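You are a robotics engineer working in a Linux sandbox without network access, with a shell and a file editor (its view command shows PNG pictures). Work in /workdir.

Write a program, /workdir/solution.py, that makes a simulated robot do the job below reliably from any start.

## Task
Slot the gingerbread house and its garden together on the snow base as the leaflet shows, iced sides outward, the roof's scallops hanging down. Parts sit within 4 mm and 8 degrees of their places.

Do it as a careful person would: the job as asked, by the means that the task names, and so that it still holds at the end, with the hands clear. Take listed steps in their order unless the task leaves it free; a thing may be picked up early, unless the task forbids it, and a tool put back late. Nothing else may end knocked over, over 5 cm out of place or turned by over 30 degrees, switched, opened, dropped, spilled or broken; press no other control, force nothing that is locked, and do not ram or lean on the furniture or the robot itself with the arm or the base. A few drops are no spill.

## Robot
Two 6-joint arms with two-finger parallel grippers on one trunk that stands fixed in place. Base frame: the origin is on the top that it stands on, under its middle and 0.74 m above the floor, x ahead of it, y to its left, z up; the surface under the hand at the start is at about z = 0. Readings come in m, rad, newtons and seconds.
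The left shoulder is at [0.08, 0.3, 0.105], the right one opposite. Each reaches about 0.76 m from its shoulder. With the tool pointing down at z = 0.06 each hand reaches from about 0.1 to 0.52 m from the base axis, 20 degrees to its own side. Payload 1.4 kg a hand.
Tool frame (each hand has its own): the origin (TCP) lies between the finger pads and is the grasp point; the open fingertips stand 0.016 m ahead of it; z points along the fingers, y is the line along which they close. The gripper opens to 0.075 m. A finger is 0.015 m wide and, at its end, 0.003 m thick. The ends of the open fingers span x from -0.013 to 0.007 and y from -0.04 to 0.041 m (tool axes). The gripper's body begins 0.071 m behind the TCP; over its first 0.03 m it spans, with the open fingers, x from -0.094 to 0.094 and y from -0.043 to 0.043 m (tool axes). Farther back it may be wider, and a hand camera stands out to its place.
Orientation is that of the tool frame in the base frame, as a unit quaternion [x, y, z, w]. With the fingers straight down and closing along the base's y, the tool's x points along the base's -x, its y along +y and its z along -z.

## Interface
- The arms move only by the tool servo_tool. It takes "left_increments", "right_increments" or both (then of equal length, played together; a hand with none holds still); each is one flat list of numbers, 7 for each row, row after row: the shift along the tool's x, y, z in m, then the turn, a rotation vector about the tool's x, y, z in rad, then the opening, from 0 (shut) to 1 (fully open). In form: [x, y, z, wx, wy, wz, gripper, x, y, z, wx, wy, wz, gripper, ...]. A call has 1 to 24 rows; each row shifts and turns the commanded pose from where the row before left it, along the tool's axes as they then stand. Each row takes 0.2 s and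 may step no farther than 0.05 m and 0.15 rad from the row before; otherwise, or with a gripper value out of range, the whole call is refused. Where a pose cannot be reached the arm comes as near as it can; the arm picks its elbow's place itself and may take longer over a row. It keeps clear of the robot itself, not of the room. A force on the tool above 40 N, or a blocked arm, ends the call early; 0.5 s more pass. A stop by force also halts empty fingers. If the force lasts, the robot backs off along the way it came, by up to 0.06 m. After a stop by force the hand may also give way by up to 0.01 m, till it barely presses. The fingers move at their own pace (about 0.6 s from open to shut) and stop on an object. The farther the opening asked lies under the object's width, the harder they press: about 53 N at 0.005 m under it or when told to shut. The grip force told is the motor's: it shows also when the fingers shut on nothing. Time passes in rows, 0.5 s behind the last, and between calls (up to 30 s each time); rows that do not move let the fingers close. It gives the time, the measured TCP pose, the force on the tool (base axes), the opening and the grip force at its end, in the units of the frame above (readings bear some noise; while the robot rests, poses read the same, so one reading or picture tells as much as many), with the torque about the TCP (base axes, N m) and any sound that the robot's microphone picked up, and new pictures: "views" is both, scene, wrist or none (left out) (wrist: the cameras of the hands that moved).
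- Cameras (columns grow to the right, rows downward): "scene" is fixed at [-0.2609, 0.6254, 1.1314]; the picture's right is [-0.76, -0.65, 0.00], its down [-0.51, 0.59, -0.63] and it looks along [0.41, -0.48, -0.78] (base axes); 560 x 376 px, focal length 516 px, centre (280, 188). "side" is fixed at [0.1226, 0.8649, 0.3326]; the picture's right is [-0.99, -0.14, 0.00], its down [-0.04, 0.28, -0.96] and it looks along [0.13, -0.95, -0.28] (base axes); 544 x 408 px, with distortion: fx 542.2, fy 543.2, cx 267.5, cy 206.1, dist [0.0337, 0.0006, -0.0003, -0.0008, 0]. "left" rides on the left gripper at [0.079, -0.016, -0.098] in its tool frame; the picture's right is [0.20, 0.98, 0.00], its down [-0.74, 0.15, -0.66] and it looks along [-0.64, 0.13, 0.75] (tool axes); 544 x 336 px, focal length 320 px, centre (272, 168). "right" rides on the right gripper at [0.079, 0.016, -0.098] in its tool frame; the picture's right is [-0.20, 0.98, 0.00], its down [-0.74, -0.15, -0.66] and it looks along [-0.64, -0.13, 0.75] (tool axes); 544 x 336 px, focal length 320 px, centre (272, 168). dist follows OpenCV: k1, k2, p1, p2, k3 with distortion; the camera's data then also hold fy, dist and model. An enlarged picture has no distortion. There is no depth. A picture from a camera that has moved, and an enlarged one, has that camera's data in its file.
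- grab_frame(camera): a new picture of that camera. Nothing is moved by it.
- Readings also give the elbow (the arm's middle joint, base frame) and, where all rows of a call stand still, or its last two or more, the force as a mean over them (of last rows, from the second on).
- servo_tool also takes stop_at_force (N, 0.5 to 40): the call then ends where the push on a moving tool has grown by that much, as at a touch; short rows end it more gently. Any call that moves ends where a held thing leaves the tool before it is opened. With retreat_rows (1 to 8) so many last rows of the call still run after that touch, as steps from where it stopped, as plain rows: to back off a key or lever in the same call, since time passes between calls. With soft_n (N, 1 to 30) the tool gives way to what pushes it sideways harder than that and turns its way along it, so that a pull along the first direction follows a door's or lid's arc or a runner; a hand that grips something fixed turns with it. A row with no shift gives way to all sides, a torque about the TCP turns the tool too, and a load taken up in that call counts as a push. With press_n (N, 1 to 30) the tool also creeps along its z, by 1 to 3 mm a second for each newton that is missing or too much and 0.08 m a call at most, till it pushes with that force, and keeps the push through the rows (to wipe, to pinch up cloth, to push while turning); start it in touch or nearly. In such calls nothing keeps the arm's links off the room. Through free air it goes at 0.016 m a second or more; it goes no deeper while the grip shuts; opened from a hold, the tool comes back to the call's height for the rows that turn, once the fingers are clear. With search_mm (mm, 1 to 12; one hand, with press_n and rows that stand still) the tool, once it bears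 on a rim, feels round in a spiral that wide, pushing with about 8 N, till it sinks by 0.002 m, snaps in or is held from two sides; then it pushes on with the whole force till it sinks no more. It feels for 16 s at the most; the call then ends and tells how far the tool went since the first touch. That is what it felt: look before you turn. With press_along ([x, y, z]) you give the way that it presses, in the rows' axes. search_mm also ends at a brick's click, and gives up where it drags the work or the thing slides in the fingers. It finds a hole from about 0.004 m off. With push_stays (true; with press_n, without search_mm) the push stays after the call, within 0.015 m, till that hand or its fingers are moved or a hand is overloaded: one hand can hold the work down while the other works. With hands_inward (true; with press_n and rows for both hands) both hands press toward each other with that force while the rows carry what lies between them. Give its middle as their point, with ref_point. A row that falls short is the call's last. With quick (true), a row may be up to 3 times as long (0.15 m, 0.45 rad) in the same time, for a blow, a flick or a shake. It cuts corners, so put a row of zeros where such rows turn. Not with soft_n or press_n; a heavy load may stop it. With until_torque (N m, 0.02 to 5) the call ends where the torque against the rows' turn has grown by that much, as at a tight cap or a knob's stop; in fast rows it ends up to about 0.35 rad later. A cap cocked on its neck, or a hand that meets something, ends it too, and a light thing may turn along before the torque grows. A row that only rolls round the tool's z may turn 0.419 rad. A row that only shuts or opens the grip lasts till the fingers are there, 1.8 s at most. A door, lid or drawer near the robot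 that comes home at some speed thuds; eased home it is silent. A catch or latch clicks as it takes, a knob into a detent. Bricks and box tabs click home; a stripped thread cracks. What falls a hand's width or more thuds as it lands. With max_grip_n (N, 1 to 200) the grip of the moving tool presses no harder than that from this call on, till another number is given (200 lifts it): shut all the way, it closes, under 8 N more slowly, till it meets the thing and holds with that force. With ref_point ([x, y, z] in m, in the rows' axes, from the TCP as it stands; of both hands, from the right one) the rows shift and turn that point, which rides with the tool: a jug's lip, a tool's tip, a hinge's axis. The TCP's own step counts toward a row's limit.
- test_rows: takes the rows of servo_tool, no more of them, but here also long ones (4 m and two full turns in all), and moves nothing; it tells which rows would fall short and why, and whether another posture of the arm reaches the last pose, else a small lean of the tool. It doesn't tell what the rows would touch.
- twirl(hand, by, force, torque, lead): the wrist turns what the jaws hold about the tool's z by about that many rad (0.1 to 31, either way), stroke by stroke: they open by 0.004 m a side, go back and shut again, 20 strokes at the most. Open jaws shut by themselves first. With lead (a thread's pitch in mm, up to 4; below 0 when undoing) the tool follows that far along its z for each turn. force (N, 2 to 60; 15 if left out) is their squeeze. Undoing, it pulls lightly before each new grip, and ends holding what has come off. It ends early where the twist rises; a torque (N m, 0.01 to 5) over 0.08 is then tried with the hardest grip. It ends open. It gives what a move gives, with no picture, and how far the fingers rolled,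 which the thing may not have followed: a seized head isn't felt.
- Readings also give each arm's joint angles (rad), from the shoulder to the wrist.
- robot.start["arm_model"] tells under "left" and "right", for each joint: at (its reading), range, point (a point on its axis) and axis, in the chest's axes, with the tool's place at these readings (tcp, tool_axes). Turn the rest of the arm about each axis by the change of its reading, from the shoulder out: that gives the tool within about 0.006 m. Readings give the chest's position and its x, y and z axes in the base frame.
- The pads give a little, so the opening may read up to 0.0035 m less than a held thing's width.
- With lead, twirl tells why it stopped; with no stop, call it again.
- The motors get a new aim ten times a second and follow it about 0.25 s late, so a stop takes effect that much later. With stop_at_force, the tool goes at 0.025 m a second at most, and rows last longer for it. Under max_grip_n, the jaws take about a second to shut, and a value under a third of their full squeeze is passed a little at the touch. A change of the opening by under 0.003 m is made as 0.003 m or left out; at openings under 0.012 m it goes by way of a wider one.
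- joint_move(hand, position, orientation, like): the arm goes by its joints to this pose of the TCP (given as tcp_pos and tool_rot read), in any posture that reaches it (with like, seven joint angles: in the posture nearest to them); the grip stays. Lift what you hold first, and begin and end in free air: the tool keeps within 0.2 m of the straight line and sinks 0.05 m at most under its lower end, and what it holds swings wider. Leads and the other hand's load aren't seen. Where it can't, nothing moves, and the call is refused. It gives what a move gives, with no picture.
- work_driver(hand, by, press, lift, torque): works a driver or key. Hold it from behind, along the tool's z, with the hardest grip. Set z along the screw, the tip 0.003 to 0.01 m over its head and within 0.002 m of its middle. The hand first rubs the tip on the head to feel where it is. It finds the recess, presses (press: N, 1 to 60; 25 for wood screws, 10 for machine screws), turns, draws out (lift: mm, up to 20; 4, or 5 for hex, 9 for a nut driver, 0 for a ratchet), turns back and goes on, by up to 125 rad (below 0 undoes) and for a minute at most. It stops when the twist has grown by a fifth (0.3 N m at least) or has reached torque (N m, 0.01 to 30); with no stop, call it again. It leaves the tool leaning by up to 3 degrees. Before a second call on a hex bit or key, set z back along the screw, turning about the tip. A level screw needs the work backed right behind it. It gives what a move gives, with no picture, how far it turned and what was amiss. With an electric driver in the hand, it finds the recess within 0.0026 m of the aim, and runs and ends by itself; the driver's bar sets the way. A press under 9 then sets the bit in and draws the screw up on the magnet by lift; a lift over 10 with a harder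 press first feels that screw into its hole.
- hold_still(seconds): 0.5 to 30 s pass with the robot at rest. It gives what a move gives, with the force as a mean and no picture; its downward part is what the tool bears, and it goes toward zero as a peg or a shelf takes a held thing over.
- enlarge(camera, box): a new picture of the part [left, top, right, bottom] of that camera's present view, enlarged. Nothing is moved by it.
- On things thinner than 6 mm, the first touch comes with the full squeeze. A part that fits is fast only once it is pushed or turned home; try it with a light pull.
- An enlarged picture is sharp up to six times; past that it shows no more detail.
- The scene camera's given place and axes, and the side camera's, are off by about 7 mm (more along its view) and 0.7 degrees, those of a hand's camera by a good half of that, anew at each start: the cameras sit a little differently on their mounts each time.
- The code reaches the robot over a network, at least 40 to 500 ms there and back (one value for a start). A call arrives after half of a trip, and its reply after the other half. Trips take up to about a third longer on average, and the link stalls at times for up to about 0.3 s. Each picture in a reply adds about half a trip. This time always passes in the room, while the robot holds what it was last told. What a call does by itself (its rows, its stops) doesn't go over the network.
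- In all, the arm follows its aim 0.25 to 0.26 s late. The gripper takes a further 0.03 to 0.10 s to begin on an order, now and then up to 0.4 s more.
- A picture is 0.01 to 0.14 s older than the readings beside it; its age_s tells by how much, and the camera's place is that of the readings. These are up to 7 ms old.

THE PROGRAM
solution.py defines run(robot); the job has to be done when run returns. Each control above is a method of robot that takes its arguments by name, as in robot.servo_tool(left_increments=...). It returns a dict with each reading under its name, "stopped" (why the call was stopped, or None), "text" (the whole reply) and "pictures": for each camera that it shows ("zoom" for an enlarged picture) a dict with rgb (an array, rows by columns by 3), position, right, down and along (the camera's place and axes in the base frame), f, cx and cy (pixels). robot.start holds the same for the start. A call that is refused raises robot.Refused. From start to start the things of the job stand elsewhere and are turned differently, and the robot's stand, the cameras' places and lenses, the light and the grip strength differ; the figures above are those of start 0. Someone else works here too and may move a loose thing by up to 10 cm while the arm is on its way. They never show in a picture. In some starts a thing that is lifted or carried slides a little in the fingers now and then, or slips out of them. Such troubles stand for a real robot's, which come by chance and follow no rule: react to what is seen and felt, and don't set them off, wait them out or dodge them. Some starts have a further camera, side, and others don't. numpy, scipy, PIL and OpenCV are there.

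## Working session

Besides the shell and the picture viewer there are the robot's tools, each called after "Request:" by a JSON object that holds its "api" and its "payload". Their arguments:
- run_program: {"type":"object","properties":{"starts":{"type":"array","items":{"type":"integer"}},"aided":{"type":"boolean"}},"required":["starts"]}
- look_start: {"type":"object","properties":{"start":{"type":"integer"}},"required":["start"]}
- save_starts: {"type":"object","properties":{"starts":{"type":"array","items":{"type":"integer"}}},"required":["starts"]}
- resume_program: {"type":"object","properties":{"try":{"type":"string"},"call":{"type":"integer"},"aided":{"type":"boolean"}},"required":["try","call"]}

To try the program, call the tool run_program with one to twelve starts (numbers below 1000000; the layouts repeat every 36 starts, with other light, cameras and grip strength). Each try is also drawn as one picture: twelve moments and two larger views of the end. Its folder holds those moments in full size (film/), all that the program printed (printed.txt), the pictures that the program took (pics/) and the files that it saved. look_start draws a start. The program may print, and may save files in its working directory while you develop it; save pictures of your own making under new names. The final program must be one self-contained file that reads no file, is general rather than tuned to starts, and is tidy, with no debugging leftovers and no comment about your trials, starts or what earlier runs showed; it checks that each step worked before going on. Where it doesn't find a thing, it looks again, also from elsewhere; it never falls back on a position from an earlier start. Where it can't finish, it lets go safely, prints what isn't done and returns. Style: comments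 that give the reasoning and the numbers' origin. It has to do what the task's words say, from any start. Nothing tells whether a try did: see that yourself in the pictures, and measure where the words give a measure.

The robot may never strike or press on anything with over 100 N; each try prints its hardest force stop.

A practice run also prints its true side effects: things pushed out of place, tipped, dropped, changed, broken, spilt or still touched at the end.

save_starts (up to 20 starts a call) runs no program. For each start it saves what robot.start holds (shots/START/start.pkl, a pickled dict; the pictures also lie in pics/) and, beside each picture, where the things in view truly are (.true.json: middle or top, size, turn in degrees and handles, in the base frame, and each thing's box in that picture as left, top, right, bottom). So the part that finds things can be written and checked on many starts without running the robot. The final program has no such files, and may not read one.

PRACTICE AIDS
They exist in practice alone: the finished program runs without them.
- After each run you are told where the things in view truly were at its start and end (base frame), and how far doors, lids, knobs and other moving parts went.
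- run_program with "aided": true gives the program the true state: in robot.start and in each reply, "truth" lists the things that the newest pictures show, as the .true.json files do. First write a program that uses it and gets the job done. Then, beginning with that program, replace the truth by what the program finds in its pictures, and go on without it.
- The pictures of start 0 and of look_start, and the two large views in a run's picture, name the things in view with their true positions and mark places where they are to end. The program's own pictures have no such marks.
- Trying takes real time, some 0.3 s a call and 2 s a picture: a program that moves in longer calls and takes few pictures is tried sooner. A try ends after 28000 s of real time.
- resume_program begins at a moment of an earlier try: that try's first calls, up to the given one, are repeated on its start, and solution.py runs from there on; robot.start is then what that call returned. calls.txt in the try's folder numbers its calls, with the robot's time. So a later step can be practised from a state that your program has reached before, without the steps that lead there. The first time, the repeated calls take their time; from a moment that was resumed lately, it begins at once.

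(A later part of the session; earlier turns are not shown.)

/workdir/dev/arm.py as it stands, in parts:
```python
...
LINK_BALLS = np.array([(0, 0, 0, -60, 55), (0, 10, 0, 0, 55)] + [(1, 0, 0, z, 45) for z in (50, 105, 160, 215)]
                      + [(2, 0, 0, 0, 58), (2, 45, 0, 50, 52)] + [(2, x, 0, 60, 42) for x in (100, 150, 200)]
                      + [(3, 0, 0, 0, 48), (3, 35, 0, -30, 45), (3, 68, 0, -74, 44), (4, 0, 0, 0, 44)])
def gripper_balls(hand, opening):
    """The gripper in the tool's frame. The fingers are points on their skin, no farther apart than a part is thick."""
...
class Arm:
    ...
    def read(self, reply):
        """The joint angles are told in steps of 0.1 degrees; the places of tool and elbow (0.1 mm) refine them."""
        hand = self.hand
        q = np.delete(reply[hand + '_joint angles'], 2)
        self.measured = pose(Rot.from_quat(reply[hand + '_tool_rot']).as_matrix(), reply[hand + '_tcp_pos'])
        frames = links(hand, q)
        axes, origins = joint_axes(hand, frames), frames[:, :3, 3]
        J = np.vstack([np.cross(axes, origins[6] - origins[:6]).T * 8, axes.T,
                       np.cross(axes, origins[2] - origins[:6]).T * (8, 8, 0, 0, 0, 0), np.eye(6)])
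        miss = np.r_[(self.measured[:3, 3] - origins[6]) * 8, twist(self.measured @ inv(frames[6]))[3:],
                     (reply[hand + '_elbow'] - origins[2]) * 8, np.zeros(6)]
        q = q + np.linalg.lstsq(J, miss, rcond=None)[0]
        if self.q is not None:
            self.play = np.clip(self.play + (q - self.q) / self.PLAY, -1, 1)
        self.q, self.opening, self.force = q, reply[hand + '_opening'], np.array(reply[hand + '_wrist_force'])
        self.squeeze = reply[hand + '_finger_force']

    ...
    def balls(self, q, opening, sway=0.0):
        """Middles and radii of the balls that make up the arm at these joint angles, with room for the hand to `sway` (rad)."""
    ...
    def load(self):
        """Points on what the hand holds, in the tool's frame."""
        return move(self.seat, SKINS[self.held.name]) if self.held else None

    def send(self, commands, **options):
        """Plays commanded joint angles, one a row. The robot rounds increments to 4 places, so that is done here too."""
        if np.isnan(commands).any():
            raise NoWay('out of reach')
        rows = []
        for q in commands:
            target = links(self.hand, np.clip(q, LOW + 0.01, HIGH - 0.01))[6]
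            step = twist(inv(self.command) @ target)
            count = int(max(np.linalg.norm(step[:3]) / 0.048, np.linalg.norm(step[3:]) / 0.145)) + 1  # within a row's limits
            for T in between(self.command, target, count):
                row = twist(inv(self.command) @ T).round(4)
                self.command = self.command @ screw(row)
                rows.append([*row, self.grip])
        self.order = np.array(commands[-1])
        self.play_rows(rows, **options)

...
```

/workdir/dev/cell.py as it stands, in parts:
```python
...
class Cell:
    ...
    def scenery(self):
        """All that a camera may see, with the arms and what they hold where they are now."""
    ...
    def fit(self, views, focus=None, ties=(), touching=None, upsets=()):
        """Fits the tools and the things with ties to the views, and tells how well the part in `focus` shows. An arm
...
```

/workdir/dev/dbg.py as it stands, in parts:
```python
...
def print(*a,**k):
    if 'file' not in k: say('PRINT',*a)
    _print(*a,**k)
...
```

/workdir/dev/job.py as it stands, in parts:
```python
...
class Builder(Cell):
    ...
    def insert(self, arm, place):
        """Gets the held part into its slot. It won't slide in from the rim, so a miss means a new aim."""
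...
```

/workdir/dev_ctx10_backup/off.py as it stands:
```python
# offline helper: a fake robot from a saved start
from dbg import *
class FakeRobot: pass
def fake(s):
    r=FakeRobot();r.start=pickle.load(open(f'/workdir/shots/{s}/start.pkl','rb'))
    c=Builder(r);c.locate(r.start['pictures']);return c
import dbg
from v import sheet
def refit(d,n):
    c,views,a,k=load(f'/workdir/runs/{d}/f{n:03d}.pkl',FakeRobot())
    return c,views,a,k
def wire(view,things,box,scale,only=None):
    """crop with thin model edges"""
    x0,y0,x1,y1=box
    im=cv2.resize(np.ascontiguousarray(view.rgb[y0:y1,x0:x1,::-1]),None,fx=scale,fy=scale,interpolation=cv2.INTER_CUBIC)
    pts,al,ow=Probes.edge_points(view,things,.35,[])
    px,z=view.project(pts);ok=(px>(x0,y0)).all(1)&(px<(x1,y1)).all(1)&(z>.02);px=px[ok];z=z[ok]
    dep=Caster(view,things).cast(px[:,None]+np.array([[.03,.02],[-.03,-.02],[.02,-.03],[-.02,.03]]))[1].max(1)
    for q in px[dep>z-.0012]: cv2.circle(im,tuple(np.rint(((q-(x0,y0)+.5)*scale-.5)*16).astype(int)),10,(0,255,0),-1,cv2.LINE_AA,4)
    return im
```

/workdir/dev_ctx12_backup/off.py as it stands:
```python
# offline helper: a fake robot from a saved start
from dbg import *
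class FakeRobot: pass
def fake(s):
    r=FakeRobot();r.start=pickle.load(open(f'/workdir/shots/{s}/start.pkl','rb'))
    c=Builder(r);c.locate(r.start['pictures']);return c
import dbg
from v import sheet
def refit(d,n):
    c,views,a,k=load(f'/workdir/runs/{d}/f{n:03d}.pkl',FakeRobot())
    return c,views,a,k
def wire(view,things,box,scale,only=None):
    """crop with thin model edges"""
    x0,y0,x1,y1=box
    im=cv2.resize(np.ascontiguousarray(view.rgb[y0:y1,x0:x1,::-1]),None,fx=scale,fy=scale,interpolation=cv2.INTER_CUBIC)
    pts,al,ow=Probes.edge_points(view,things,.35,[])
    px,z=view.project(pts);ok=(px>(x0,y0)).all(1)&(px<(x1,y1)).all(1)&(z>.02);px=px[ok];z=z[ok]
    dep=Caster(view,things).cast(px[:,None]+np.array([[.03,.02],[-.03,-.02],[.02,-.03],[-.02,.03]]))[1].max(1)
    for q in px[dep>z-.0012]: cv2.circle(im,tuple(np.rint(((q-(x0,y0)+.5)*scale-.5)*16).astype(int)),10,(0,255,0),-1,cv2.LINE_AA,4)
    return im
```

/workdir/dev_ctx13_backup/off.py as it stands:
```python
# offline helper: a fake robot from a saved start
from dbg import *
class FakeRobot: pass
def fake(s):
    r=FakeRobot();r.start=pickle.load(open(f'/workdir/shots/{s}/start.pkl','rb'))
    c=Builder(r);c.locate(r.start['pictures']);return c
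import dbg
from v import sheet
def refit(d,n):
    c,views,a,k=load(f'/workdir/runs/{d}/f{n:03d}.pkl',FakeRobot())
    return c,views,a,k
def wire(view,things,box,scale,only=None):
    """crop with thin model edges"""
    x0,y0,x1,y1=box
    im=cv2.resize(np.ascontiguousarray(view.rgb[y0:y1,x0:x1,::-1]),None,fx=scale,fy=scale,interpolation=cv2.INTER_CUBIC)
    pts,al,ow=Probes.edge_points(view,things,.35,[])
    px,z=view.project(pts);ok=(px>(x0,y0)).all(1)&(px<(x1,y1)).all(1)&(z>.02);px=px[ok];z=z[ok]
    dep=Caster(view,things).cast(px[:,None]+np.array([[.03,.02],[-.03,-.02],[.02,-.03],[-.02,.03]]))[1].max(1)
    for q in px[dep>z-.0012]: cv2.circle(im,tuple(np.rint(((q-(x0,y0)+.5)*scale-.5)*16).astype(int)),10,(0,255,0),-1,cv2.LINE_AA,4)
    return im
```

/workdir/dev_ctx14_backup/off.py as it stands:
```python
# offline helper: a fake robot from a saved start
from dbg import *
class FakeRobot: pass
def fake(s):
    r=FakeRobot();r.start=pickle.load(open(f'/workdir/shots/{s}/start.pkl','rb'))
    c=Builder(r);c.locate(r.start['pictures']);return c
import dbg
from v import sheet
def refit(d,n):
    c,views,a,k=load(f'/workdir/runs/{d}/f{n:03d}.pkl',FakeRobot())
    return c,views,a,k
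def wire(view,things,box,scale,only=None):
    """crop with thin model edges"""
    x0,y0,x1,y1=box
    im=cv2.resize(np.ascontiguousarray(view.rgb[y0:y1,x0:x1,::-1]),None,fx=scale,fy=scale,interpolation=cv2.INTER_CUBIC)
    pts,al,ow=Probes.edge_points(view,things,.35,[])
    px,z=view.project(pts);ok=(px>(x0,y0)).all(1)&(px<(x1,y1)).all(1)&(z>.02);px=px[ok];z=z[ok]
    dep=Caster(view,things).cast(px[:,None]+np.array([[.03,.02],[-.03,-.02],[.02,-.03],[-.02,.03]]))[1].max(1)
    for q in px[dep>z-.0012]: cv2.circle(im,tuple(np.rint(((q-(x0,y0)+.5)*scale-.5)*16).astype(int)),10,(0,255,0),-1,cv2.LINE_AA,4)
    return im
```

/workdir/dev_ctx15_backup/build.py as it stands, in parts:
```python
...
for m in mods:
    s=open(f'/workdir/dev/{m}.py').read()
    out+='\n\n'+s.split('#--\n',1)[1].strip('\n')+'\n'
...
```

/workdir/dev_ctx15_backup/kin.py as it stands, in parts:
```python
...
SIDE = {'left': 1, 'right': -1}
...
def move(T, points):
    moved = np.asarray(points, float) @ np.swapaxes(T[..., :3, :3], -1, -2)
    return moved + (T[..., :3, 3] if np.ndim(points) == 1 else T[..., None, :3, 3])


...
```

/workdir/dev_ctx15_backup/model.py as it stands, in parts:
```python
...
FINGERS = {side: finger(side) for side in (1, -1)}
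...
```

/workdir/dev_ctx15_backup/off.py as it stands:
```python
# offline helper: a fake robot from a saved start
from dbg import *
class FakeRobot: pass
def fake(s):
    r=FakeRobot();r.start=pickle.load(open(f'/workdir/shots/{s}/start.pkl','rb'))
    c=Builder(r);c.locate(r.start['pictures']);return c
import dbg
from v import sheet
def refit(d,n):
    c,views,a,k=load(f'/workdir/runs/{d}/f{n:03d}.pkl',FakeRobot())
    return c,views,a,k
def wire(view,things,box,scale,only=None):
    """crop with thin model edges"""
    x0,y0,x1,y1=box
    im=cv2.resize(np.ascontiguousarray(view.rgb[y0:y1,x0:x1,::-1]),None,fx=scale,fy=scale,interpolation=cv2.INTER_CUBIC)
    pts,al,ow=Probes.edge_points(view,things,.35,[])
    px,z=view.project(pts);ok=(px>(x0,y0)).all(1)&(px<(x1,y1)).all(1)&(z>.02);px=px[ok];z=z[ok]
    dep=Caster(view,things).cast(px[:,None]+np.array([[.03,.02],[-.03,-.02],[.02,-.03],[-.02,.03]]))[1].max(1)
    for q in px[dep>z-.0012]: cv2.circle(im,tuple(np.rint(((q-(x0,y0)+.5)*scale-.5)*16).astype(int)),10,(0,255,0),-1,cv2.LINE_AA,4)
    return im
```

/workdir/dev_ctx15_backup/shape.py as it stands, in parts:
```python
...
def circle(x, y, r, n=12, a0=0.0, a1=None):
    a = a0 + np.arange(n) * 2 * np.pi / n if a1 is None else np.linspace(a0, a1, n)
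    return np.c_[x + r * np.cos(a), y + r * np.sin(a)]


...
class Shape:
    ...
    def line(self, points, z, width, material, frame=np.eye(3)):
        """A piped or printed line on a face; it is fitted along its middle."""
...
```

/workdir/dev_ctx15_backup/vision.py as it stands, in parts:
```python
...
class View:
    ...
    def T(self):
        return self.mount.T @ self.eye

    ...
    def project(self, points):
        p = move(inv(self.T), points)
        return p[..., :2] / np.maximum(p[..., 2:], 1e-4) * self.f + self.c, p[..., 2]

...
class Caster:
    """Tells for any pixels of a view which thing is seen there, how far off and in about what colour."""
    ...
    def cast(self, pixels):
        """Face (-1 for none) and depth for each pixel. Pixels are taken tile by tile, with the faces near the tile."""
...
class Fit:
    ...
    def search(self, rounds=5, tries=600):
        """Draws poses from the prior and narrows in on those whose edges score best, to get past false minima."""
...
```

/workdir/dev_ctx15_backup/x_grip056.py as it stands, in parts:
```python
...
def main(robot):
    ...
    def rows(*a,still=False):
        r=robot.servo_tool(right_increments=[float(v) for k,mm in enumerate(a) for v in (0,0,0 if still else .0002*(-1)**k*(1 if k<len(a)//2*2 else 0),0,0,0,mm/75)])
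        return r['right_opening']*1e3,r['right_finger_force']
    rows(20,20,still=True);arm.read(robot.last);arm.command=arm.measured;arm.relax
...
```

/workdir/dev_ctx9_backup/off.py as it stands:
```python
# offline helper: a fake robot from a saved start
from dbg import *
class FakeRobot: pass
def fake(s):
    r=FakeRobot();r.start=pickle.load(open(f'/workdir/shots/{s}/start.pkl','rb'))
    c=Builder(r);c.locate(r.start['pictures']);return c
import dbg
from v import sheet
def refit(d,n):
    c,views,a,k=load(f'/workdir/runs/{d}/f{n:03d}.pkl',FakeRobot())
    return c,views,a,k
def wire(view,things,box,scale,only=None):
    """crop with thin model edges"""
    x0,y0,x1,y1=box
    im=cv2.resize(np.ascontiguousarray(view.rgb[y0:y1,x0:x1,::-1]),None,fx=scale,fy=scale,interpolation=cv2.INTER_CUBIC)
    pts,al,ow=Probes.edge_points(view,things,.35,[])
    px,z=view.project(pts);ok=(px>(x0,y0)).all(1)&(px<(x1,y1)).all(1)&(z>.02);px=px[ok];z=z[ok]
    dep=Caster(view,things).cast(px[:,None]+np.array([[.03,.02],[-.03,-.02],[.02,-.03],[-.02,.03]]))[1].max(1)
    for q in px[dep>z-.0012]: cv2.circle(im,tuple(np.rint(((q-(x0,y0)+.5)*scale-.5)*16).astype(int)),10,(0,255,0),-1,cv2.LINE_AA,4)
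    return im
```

View /tmp/a.png

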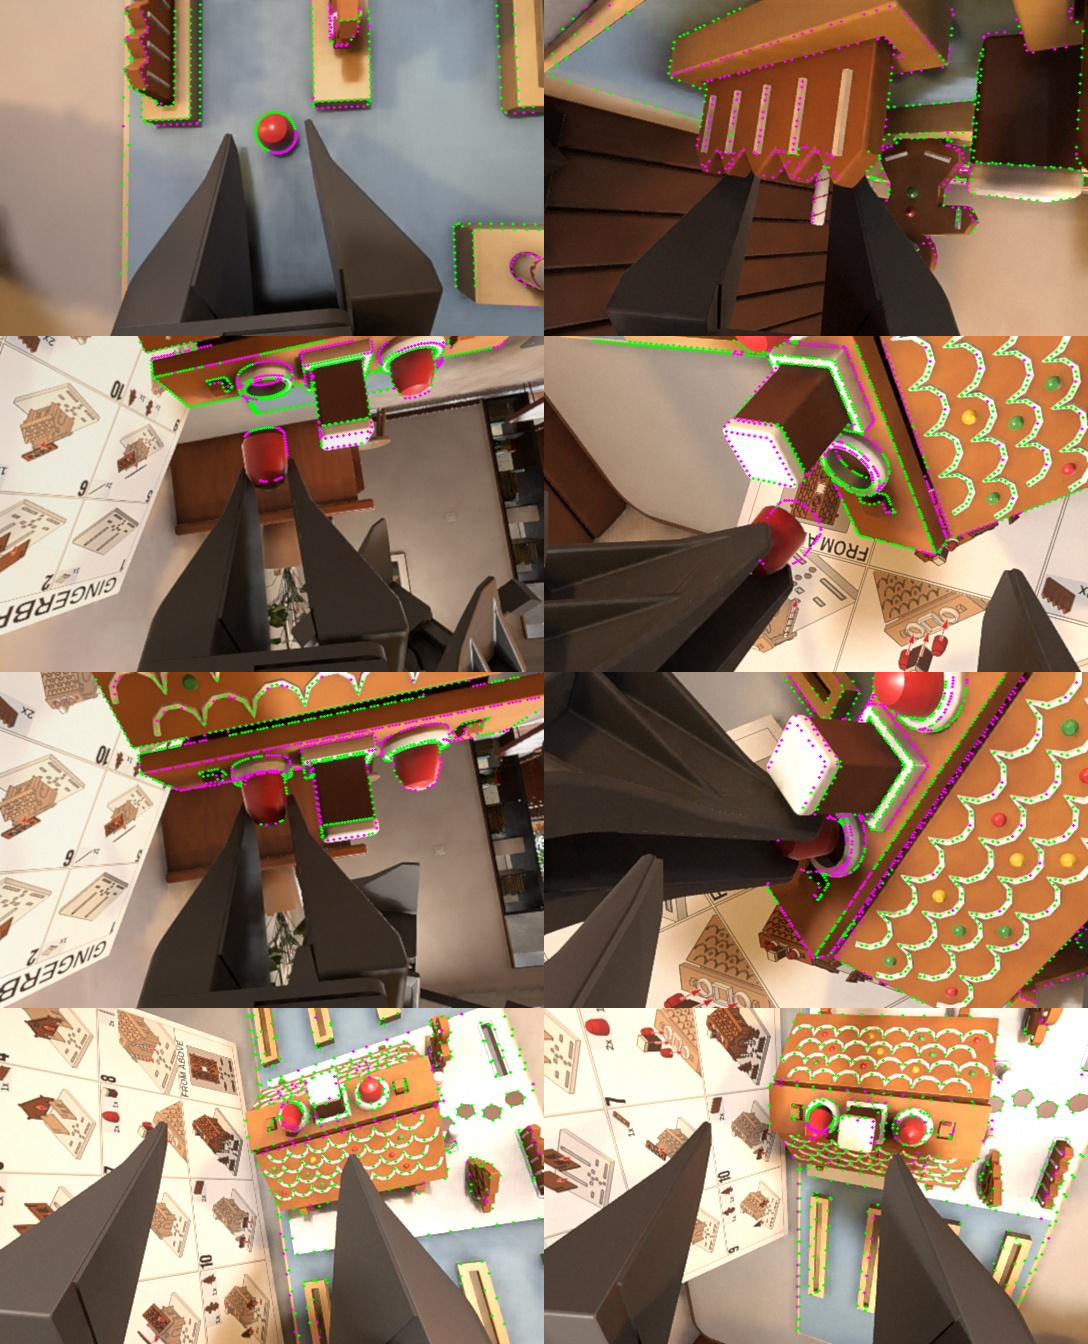

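```bash
cd /workdir/dev; cat > /tmp/k9.py <<'E'
import sys,warnings,glob;sys.path.insert(0,'/workdir/dev');warnings.simplefilter('ignore')
from off import *
L=pickle.load(open('/workdir/runs/067_start40/calls.pkl','rb'))
for n,name,k,r in L:
    if n in (585,588,590,592,595,635): print(n,r['right_wrist_force'],r['right_wrist_torque'])
c=fake(0)
def own(hand,q,opening):
    arm=c.arms[hand];arm.errors=arm.errors*0
    points,radii=arm.balls(np.array([q]),opening)
    hand_=np.r_[len(LINK_BALLS):len(LINK_BALLS)+16,len(LINK_BALLS)+16:len(radii):5]
    o=np.linalg.norm(points[:,hand_,None]-points[:,None,:5],axis=3)-radii[hand_,None]-radii[:5]
    o[:,11:16]+=.02
    i,j=np.unravel_index(o[0].argmin(),o[0].shape);return '%.1f (ball %d, link %d)'%(o.min()*1e3,i,j)
for n,name,k,r in L:
    if n in (1313,1316,1318,1324,1363,1369,1393,1394,1402,1405,1406,1413) and 'right_joint angles' in r: print(n,own('right',np.delete(r['right_joint angles'],2),r['right_opening']))
for f in sorted(glob.glob('/workdir/runs/0[4-6]*/calls.pkl')):
    for n,name,k,r in pickle.load(open(f,'rb')):
        for l in r.get('text','').splitlines():
            if 'out of reach' in l and 'body' in l:
                h=l.split()[0]
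                print(f[14:-10],n,h,np.round(np.delete(r[h+'_joint angles'],2),2),own(h,np.delete(r[h+'_joint angles'],2),r[h+'_opening']),l[l.index('short by'):][:30])
ims=[]
for d,n in [('067_start44',162),('067_start44',163),('067_start44',168)]:
    c2,views,a,k=refit(d,n);s=c2.fit(views,*a,**k);print(s)
    for v in views[:2]:
        part=a[0].thing;px=v.project(move(part.T,part.shape.corners))[0];m=((px.min(0)+px.max(0))/2).astype(int);R=int(min(np.ptp(px,axis=0).max()/2+5,165))
        x0,y0=np.clip(m-R,0,v.size-2*R)
        ims.append(cv2.resize(wire(v,c2.scenery(),(x0,y0,x0+2*R,y0+2*R),450/(2*R)),(450,450)))
cv2.imwrite('/tmp/a.png',np.vstack([np.hstack(ims[0::2]),np.hstack(ims[1::2])]))
E
OMP_NUM_THREADS=1 timeout 550 python3 /tmp/k9.py | head -70
```

```text
585 [-2.6, 1.6, 0.7] [-0.02, -0.03, 0.07]
588 [0.0, -6.8, 8.4] [-1.09, -0.49, -0.41]
590 [-0.3, -7.8, 8.3] [-1.11, -0.5, -0.44]
592 [-1.2, -7.4, 10.7] [-1.17, -0.5, -0.48]
595 [-1.1, -9.0, 13.1] [-1.57, -0.62, -0.75]
635 [0.9, -6.5, 9.6] [-1.22, -0.65, -0.44]
1316 40.9 (ball 8, link 1)
1324 49.6 (ball 8, link 1)
1369 43.3 (ball 6, link 1)
1393 19.3 (ball 11, link 0)
1394 14.8 (ball 11, link 0)
1405 17.1 (ball 11, link 0)
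1406 21.8 (ball 11, link 0)
1413 22.4 (ball 11, link 0)
054_start6 640 left [ 1.6  0.7  1.3  1.1  2.1 -1.5] 244.8 (ball 9, link 4) short by 0.004 m and 0.017 rad
054_start6 680 left [ 1.6  0.8  1.3  1.1  2.1 -1.6] 248.3 (ball 9, link 4) short by 0.003 m and 0.0 rad)
054_start6 682 left [ 1.6  0.8  1.3  1.1  2.1 -1.6] 248.3 (ball 9, link 4) short by 0.016 m and 0.035 rad
054_start6 684 left [ 1.6  0.8  1.3  1.1  2.1 -1.6] 248.4 (ball 9, link 4) short by 0.017 m and 0.035 rad
054_start6 1104 left [ 1.6  0.7  1.3  1.1  2.1 -1.5] 244.4 (ball 9, link 4) short by 0.009 m and 0.052 rad
054_start6 1106 left [ 1.6  0.7  1.2  1.1  2.1 -1.5] 244.6 (ball 9, link 4) short by 0.018 m and 0.035 rad
054_start6 1108 left [ 1.6  0.7  1.2  1.1  2.1 -1.5] 244.8 (ball 9, link 4) short by 0.017 m and 0.035 rad
054_start6 1110 left [ 1.6  0.7  1.2  1.1  2.1 -1.5] 244.9 (ball 9, link 4) short by 0.018 m and 0.035 rad
054_start6 1112 left [ 1.6  0.7  1.2  1.1  2.1 -1.5] 244.9 (ball 9, link 4) short by 0.018 m and 0.035 rad
054_start6 1135 left [ 1.6  0.8  1.2  1.2  2.1 -1.5] 244.4 (ball 9, link 4) short by 0.007 m and 0.017 rad
067_start40 1394 right [ 0.2 -0.9  2.8  0.7  2.   0.5] 14.8 (ball 11, link 0) short by 0.004 m and 0.0 rad)
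0.5494252873563218
0.6724137931034483
0.7441860465116279Traceback (most recent call last):
  File "/tmp/k9.py", line 29, in <module>
    cv2.imwrite('/tmp/a.png',np.vstack([np.hstack(ims[0::2]),np.hstack(ims[1::2])]))
                             ~~~~~~~~~^^^^^^^^^^^^^^^^^^^^^^^^^^^^^^^^^^^^^^^^^^^^^
    return _nx.concatenate(arrs, 0, dtype=dtype, casting=casting)
           ~~~~~~~~~~~~~~~^^^^^^^^^^^^^^^^^^^^^^^^^^^^^^^^^^^^^^^
ValueError: all the input array dimensions except for the concatenation axis must match exactly, but along dimension 1, the array at index 0 has size 1350 and the array at index 1 has size 900
```

View /tmp/a.png

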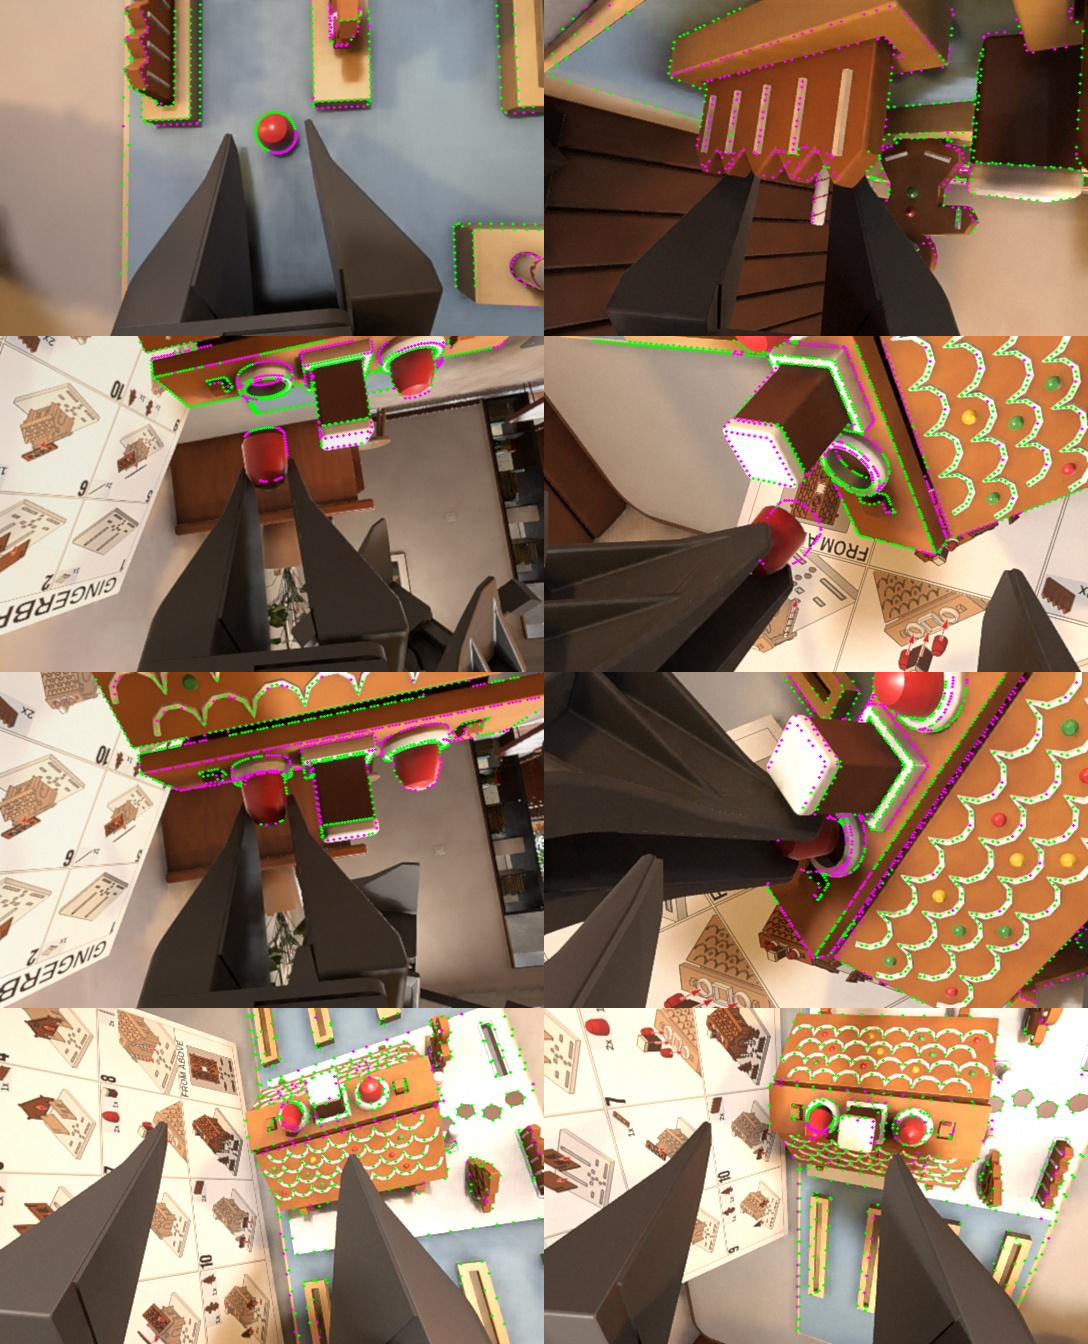

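```bash
cd /workdir/dev; cat > /tmp/k10.py <<'E'
import sys,warnings,glob;sys.path.insert(0,'/workdir/dev');warnings.simplefilter('ignore')
from off import *
# find watcher pictures that see the working gripper from its flat side
best=[]
for d in ('067_start44','067_start42'):
  for n in range(16,160,3):
    try: c,views,a,k=refit(d,n)
    except Exception: continue
    if len(views)<2: continue
    arm=c.arms[views[0].mount.name];v=views[-1];c.scenery()
    p=move(arm.body.T,(-.085,0,-.06));px,z=v.project(p);s=v.T[:3,3]-p;s/=np.linalg.norm(s)
    if z>0 and (px>60).all() and (px<v.size-60).all(): best.append((abs(s@arm.body.T[:3,1])-z*.5,d,n))
best.sort(reverse=True);print(best[:6])
ims=[];last=None
for _,d,n in best[:12:3]:
    c,views,a,k=refit(d,n);c.fit(views,*a,**k);arm=c.arms[views[0].mount.name];v=views[-1];T=arm.body.T
    S=3;im=cv2.resize(np.ascontiguousarray(v.rgb[:,:,::-1]),None,fx=S,fy=S,interpolation=cv2.INTER_CUBIC)
    im=np.clip(255*(im/255.)**.55,0,255).astype(np.uint8)
    P=lambda p:tuple(np.rint((v.project(move(T,p))[0]+.5)*S).astype(int))
    for side,sh in FINGERS.items():
        for q in sh.quads:
            q=q+(0,side*arm.opening/2,0)
            for i in range(4): cv2.line(im,P(q[i]),P(q[(i+1)%4]),(0,255,0),1,cv2.LINE_AA)
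    for b in gripper_balls(arm.hand,arm.opening):
        z=v.project(move(T,b[:3]))[1];cv2.circle(im,P(b[:3]),max(2,int(b[3]*v.f/z*S)),(255,0,255),1,cv2.LINE_AA)
    m=np.array(P(np.array([-.055,0,-.06])));x0,y0=np.clip(m-300,0,np.array(im.shape[1::-1])-600)
    ims.append(im[y0:y0+600,x0:x0+600])
cv2.imwrite('/tmp/b.png',np.vstack([np.hstack(ims[:2]),np.hstack(ims[2:4])]))
E
OMP_NUM_THREADS=1 timeout 550 python3 /tmp/k10.py | head
```

```text
[(np.float64(0.8862356804949206), '067_start44', 55), (np.float64(0.8833575087489188), '067_start42', 139), (np.float64(0.8759955474515798), '067_start42', 22), (np.float64(0.8748474184735776), '067_start44', 22), (np.float64(0.8739125918918264), '067_start42', 142), (np.float64(0.8728771834071638), '067_start44', 58)]
```

View /tmp/b.png

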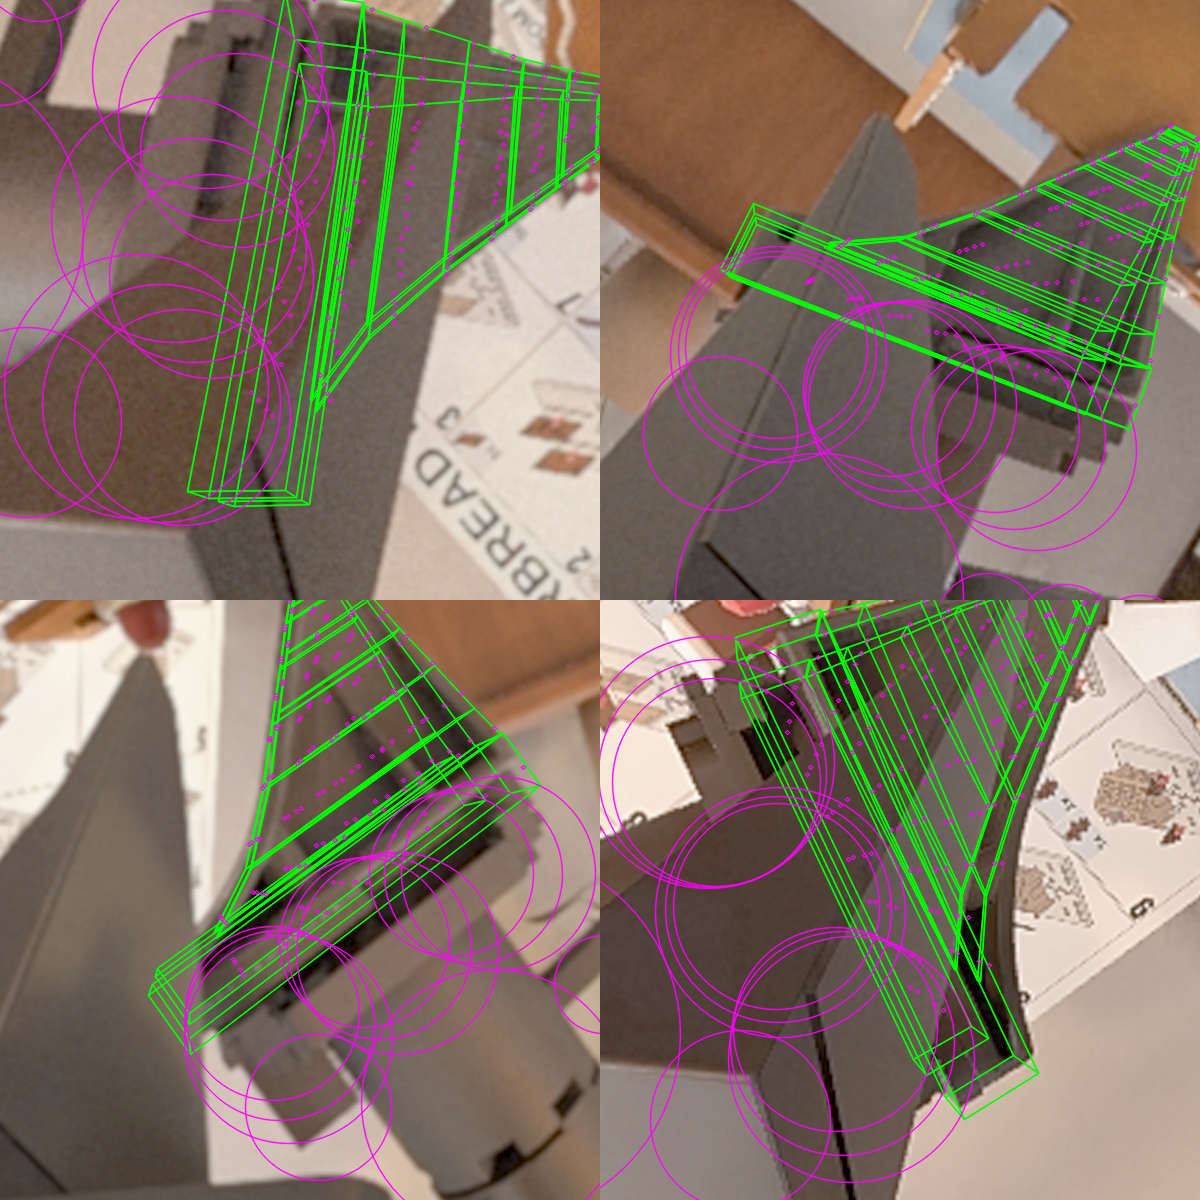

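```bash
cd /workdir/dev; cat > /tmp/k11.py <<'E'
import sys,warnings,glob;sys.path.insert(0,'/workdir/dev');warnings.simplefilter('ignore')
from off import *
L=pickle.load(open('/workdir/runs/067_start40/calls.pkl','rb'))
np.set_printoptions(precision=1)
for n,name,k,r in L:
    if (1310<=n<=1327 or 1403<=n<=1417) and 'right_joint angles' in r:
        rows=np.reshape(k.get('right_increments',[0]*7),(-1,7))
        print(n,name[:5],len(rows),rows[:,:6].sum(0)*1e3,np.delete(r['right_joint angles'],2)*1e3,np.array(r['right_tcp_pos'])*1e3,r['right_wrist_force'])
ims=[]
for d,n in [('067_start44',162),('067_start44',163),('067_start44',170)]:
    c2,views,a,k=refit(d,n);s=c2.fit(views,*a,**k);print(s)
    for v in views[:2]:
        part=a[0].thing;px=v.project(move(part.T,part.shape.corners))[0];m=((px.min(0)+px.max(0))/2).astype(int);R=int(min(np.ptp(px,axis=0).max()/2+5,165))
        x0,y0=np.clip(m-R,0,v.size-2*R)
        ims.append(cv2.resize(wire(v,c2.scenery(),(x0,y0,x0+2*R,y0+2*R),450/(2*R)),(450,450)))
while len(ims)<6: ims.append(ims[0]*0)
cv2.imwrite('/tmp/c.png',np.vstack([np.hstack(ims[0::2]),np.hstack(ims[1::2])]))
E
OMP_NUM_THREADS=1 timeout 550 python3 /tmp/k11.py | sed -E 's/ +/ /g' | head -50
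```

```text
1310 servo 3 [ 1.8 1.9 5.4 -18.3 10.8 11.8] [ -237. -188. 2264. 1159. 1309. -1592.] [ 247.1 -344.4 53.2] [-0.3, -0.2, -0.1]
1311 servo 23 [ 13.5 16.8 7.9 446.6 -515.9 696.2] [ -707. -555. 2615. 873. 866. -1218.] [ 229.6 -344.3 41.7] [1.4, -1.4, 1.4]
1312 joint 1 [0. 0. 0. 0. 0. 0.] [ -707. -553. 2613. 876. 866. -1222.] [ 229.4 -344. 41.8] [-0.3, 0.0, -0.3]
1314 servo 1 [ 0.6 0.8 1.6 28.1 -55.8 45.6] [ -721. -555. 2615. 873. 864. -1216.] [ 229.2 -346.5 41.9] [1.2, 0.0, 0.9]
1315 servo 1 [ 0.1 0. 0.1 2. -2.5 2. ] [ -721. -555. 2615. 873. 862. -1216.] [ 229.3 -346.3 41.9] [1.0, 0.1, 1.4]
1316 servo 1 [ 0. -0.1 0.1 2. -2.5 2.1] [ -721. -555. 2615. 873. 862. -1216.] [ 229.3 -346.3 41.9] [1.4, -1.3, 1.1]
1317 servo 6 [ 1.8 2. 24.6 -27.7 17.7 -7.8] [ -621. -518. 2672. 724. 867. -1119.] [ 241.1 -334.6 26. ] [-1.2, -0.6, 1.1]
1319 servo 1 [-1.1 -3.7 -2.8 23.5 -7.4 0.3] [ -627. -518. 2674. 712. 869. -1112.] [ 242.4 -336.5 26. ] [0.1, -0.4, 0.8]
1320 servo 1 [ 0. 0. 0. 1.8 -2.5 2. ] [ -627. -518. 2674. 709. 869. -1108.] [ 242.7 -336.6 26.1] [0.3, -0.9, 1.1]
1321 servo 1 [ 0. -0.1 0. 1.7 -2.6 2.1] [ -632. -525. 2677. 707. 869. -1107.] [ 242.3 -337.7 25.8] [2.0, -0.7, 1.4]
1322 servo 1 [ 0. 0. 0. 1.8 -2.5 2.1] [ -632. -525. 2677. 702. 869. -1105.] [ 243. -338.1 26.1] [0.6, -2.3, 1.9]
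1323 servo 1 [ 0. 0. 0.1 1.7 -2.6 2. ] [ -632. -525. 2679. 702. 869. -1105.] [ 242.9 -338. 26. ] [1.5, -3.1, 1.0]
1324 servo 1 [ 0. 0. 0. 1.7 -2.5 2.1] [ -635. -532. 2684. 700. 869. -1101.] [ 242. -338. 25.2] [1.9, -1.7, 1.3]
1325 servo 3 [ -0.3 -0.9 -2.4 -26.8 43.7 -41.2] [ -611. -522. 2681. 712. 887. -1110.] [ 240. -335.1 23.1] [-1.9, 0.9, -2.0]
1326 servo 3 [ 1.7 3.3 1.6 -20.9 22.8 -13.9] [ -592. -506. 2674. 723. 901. -1124.] [ 239.1 -333.5 21.8] [-1.3, 1.8, -1.8]
1327 servo 4 [-15.5 2.8 -11.6 -20.8 4.6 -19.5] [ -559. -510. 2606. 815. 911. -1126.] [ 239.7 -328.6 36.8] [-0.2, 0.1, -2.8]
1403 servo 1 [ 6.3 1.9 7.1 -12.8 13.3 11.1] [ 150. -867. 2749. 702. 2042. 469.] [ 226.5 -333.4 41.1] [1.1, 2.3, 1.6]
1404 servo 1 [ 0.7 1.2 0. -5.9 0.1 -7. ] [ 152. -866. 2749. 698. 2039. 466.] [ 226.6 -332.6 40.9] [1.3, 1.3, 1.8]
1405 servo 1 [ 0.8 1. 0.4 -1.5 2.5 11.8] [ 152. -864. 2749. 696. 2039. 468.] [ 226.9 -332.1 40.8] [0.2, 0.3, 2.5]
1406 servo 7 [-2.2 -1.1 21.3 3. -2.4 -1.7] [ 79. -798. 2798. 545. 2002. 412.] [ 239.9 -339.6 27. ] [-0.9, 1.5, 1.8]
1408 servo 1 [-2.1 -0.5 1.8 -1. 0.5 1. ] [ 65. -782. 2798. 518. 1993. 398.] [ 243.4 -340.6 26.7] [-1.2, 1.6, 1.9]
1409 servo 1 [ 0.9 0.1 0.5 -1.2 2.4 -2.8] [ 59. -782. 2798. 518. 1983. 391.] [ 243.2 -340.4 26.2] [0.3, 1.6, 2.9]
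1410 servo 1 [ 0.8 -0.2 0.5 0. 2.6 -1.2] [ 56. -780. 2801. 513. 1981. 386.] [ 243.3 -340.9 25.4] [-0.3, 2.6, 1.9]
1411 servo 1 [ 1. 1.8 0. -6.9 1.6 -9.8] [ 58. -780. 2803. 510. 1976. 384.] [ 243.5 -340.1 25.2] [-0.9, 0.2, 2.8]
1412 servo 1 [ 0.9 0.4 0.4 -2.3 2.3 -4. ] [ 59. -766. 2803. 510. 1977. 384.] [ 242.9 -339.6 23.1] [-0.6, 0.3, 1.8]
1413 servo 1 [-0.9 -1.1 0. 1.1 -5.2 7.7] [ 56. -775. 2803. 508. 1970. 379.] [ 243.3 -339.6 24. ] [1.0, 2.2, 1.2]
1414 servo 3 [-10.5 -0.2 -6.7 8.1 -22. 19.3] [ 54. -787. 2805. 513. 1970. 379.] [ 243. -339.8 25.3] [-0.2, -0.2, -3.6]
1415 servo 3 [-0.6 -0.5 -1.1 -1.4 -6.5 3.2] [ 54. -798. 2805. 515. 1970. 380.] [ 243.3 -340. 26.4] [0.8, 0.4, -1.8]
1416 servo 4 [-13.9 -0.6 -14.2 -10.7 -6. 0.3] [ 52. -826. 2740. 586. 1970. 379.] [ 245.9 -340. 46. ] [0.5, -0.3, -2.5]
1417 servo 24 [-156.7 118.1 -34.8 -586.9 119.1 -766. ] [ 265. -206. 1929. 859. 1511. -169.] [ 357.1 -216.7 158.7] [-2.1, -0.8, -2.0]
0.5494252873563218
0.6724137931034483
0.6579572446555819
```

View /tmp/c.png

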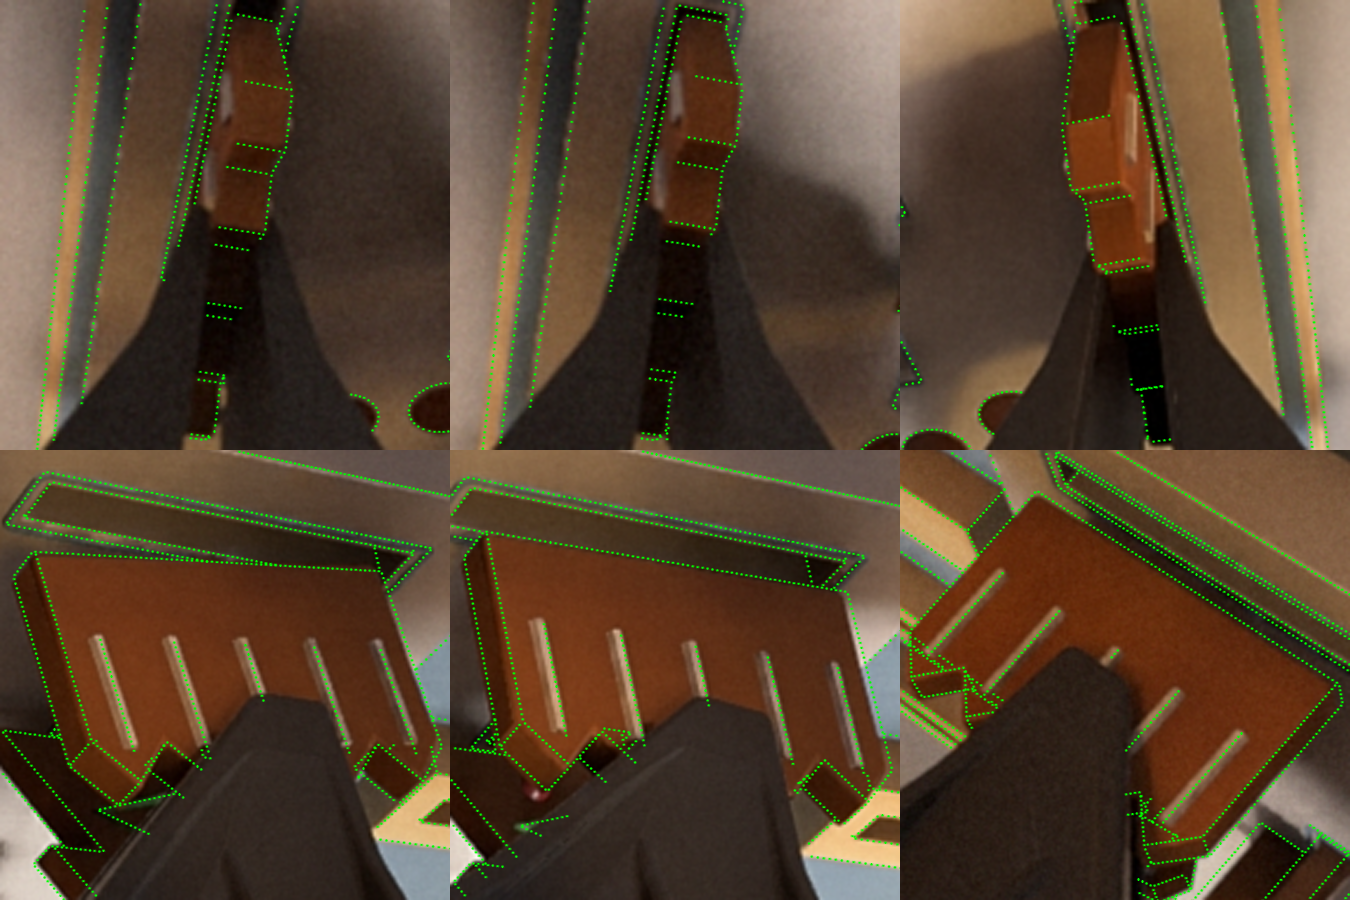

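```bash
cd /workdir/dev; cat > /tmp/k12.py <<'E'
import sys,warnings,glob;sys.path.insert(0,'/workdir/dev');warnings.simplefilter('ignore')
from off import *
c=[]
for d in ('067_start44','067_start42','067_start43'):
  for n in range(1,175,2):
    try: b,views,a,k=refit(d,n)
    except Exception: continue
    b.scenery()
    for v in views:
        if v.f>330: continue
        for h,s in SIDE.items():
            p=move(b.stand.T,np.array([(.12,.3*s-.1,.01),(.12,.3*s+.1,.01),(.04,.3*s-.1,.01),(.04,.3*s+.1,.01)]));px,z=v.project(p)
            ok=(z>0)&(px>5).all(1)&(px<v.size-5).all(1)&(Caster(v,b.scenery()).cast(np.clip(px,0,600))[1]>z-.02)
            if ok.sum()>=2: c.append((ok.sum()-z.mean()*2,d,n,views.index(v),s))
c.sort(reverse=True);print(c[:12])
ims=[]
for _,d,n,i,s in c[:16:4]:
    b,views,a,k=refit(d,n);b.fit(views,*a,**k);v=views[i];S=3
    im=cv2.resize(np.ascontiguousarray(v.rgb[:,:,::-1]),None,fx=S,fy=S,interpolation=cv2.INTER_CUBIC);im=np.clip(255*(im/255.)**.6,0,255).astype(np.uint8)
    P=lambda p:tuple(np.rint((v.project(move(b.stand.T,np.array(p)/1000))[0]+.5)*S).astype(int))
    for x in range(20,161,20): cv2.line(im,P((x,300*s-120,0)),P((x,300*s+120,0)),(0,255,0) if x==80 else (255,255,0),1,cv2.LINE_AA)
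    for y in range(-120,121,20): cv2.line(im,P((20,300*s+y,0)),P((160,300*s+y,0)),(0,255,0) if y==0 else (255,255,0),1,cv2.LINE_AA)
    m=np.array(P((90,300*s,0)));x0,y0=np.clip(m-350,0,np.array(im.shape[1::-1])-700);ims.append(im[y0:y0+700,x0:x0+700])
cv2.imwrite('/tmp/b.png',np.vstack([np.hstack(ims[:2]),np.hstack(ims[2:4])]))
E
OMP_NUM_THREADS=1 timeout 550 python3 /tmp/k12.py | cut -c1-600; cd /workdir; python3 - <<'E'
import glob,re,collections
S=collections.defaultdict(list)
for f in sorted(glob.glob('runs/06[1467]*/log.txt')):
    if '066_start42' in f or '067_start40' in f: continue
    L=open(f).read().splitlines()
    for i,l in enumerate(L):
        m=re.search(r'polish \d+ (\w+) ([\d.]+) x\d+ \[\s*\S+\s+\S+\s+([\d.]+)',l)
        if m and m.group(1) in('gumdrop','chimney') and float(m.group(3))>130:
            S[m.group(1)+(' confirm' if '> confirm' in L[i+1] else ' review')].append(float(m.group(2)))
        if '> inspect' in l:
            j=i
            while '] fit' not in L[j] or '| ' not in L[j] or L[j].count('|')<2: j-=1
            k=L[j+1].split()[0]
            S[k+' inspect'].append(float(re.search(r'share (\S+)',L[j]).group(1)))
import numpy as np
for k,v in sorted(S.items()): print(k,len(v),np.percentile(v,[0,5,15,25,50,75]).round(2))
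E
```

```text
[(np.float64(3.126581975386852), '067_start44', 139, 0, 1), (np.float64(3.1180377960391286), '067_start44', 137, 0, 1), (np.float64(3.1061957158414546), '067_start42', 139, 0, 1), (np.float64(3.101406924678081), '067_start42', 151, 0, -1), (np.float64(3.0877102530820713), '067_start42', 149, 0, -1), (np.float64(3.086791314529004), '067_start42', 143, 0, 1), (np.float64(3.0813797302676305), '067_start43', 165, 0, -1), (np.float64(2.9138732737749415), '067_start42', 129, 0, 1), (np.float64(2.836064483263412), '067_start42', 7, 0, 1), (np.float64(2.8211209245913302), '067_start43', 53, 0, 1), (np
chimney confirm 1 [0.77 0.77 0.77 0.77 0.77 0.77]
chimney inspect 21 [0.5  0.57 0.58 0.59 0.63 0.69]
chimney review 33 [0.26 0.53 0.57 0.59 0.65 0.72]
door inspect 22 [0.71 0.73 0.74 0.75 0.76 0.77]
fence inspect 42 [0.56 0.56 0.58 0.58 0.62 0.68]
gumdrop confirm 3 [0.59 0.61 0.66 0.7  0.82 0.85]
gumdrop inspect 42 [0.45 0.55 0.69 0.72 0.83 0.89]
gumdrop review 72 [0.   0.32 0.49 0.56 0.72 0.82]
man inspect 21 [0.36 0.39 0.4  0.42 0.43 0.44]
ridge inspect 22 [0.68 0.68 0.69 0.71 0.73 0.74]
roof inspect 44 [0.6  0.76 0.78 0.81 0.82 0.84]
stick inspect 40 [0.4  0.5  0.57 0.61 0.64 0.7 ]
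tree inspect 21 [0.47 0.51 0.51 0.53 0.54 0.55]
wall inspect 44 [0.69 0.72 0.73 0.75 0.77 0.8 ]
window inspect 22 [0.52 0.55 0.64 0.68 0.72 0.74]
```

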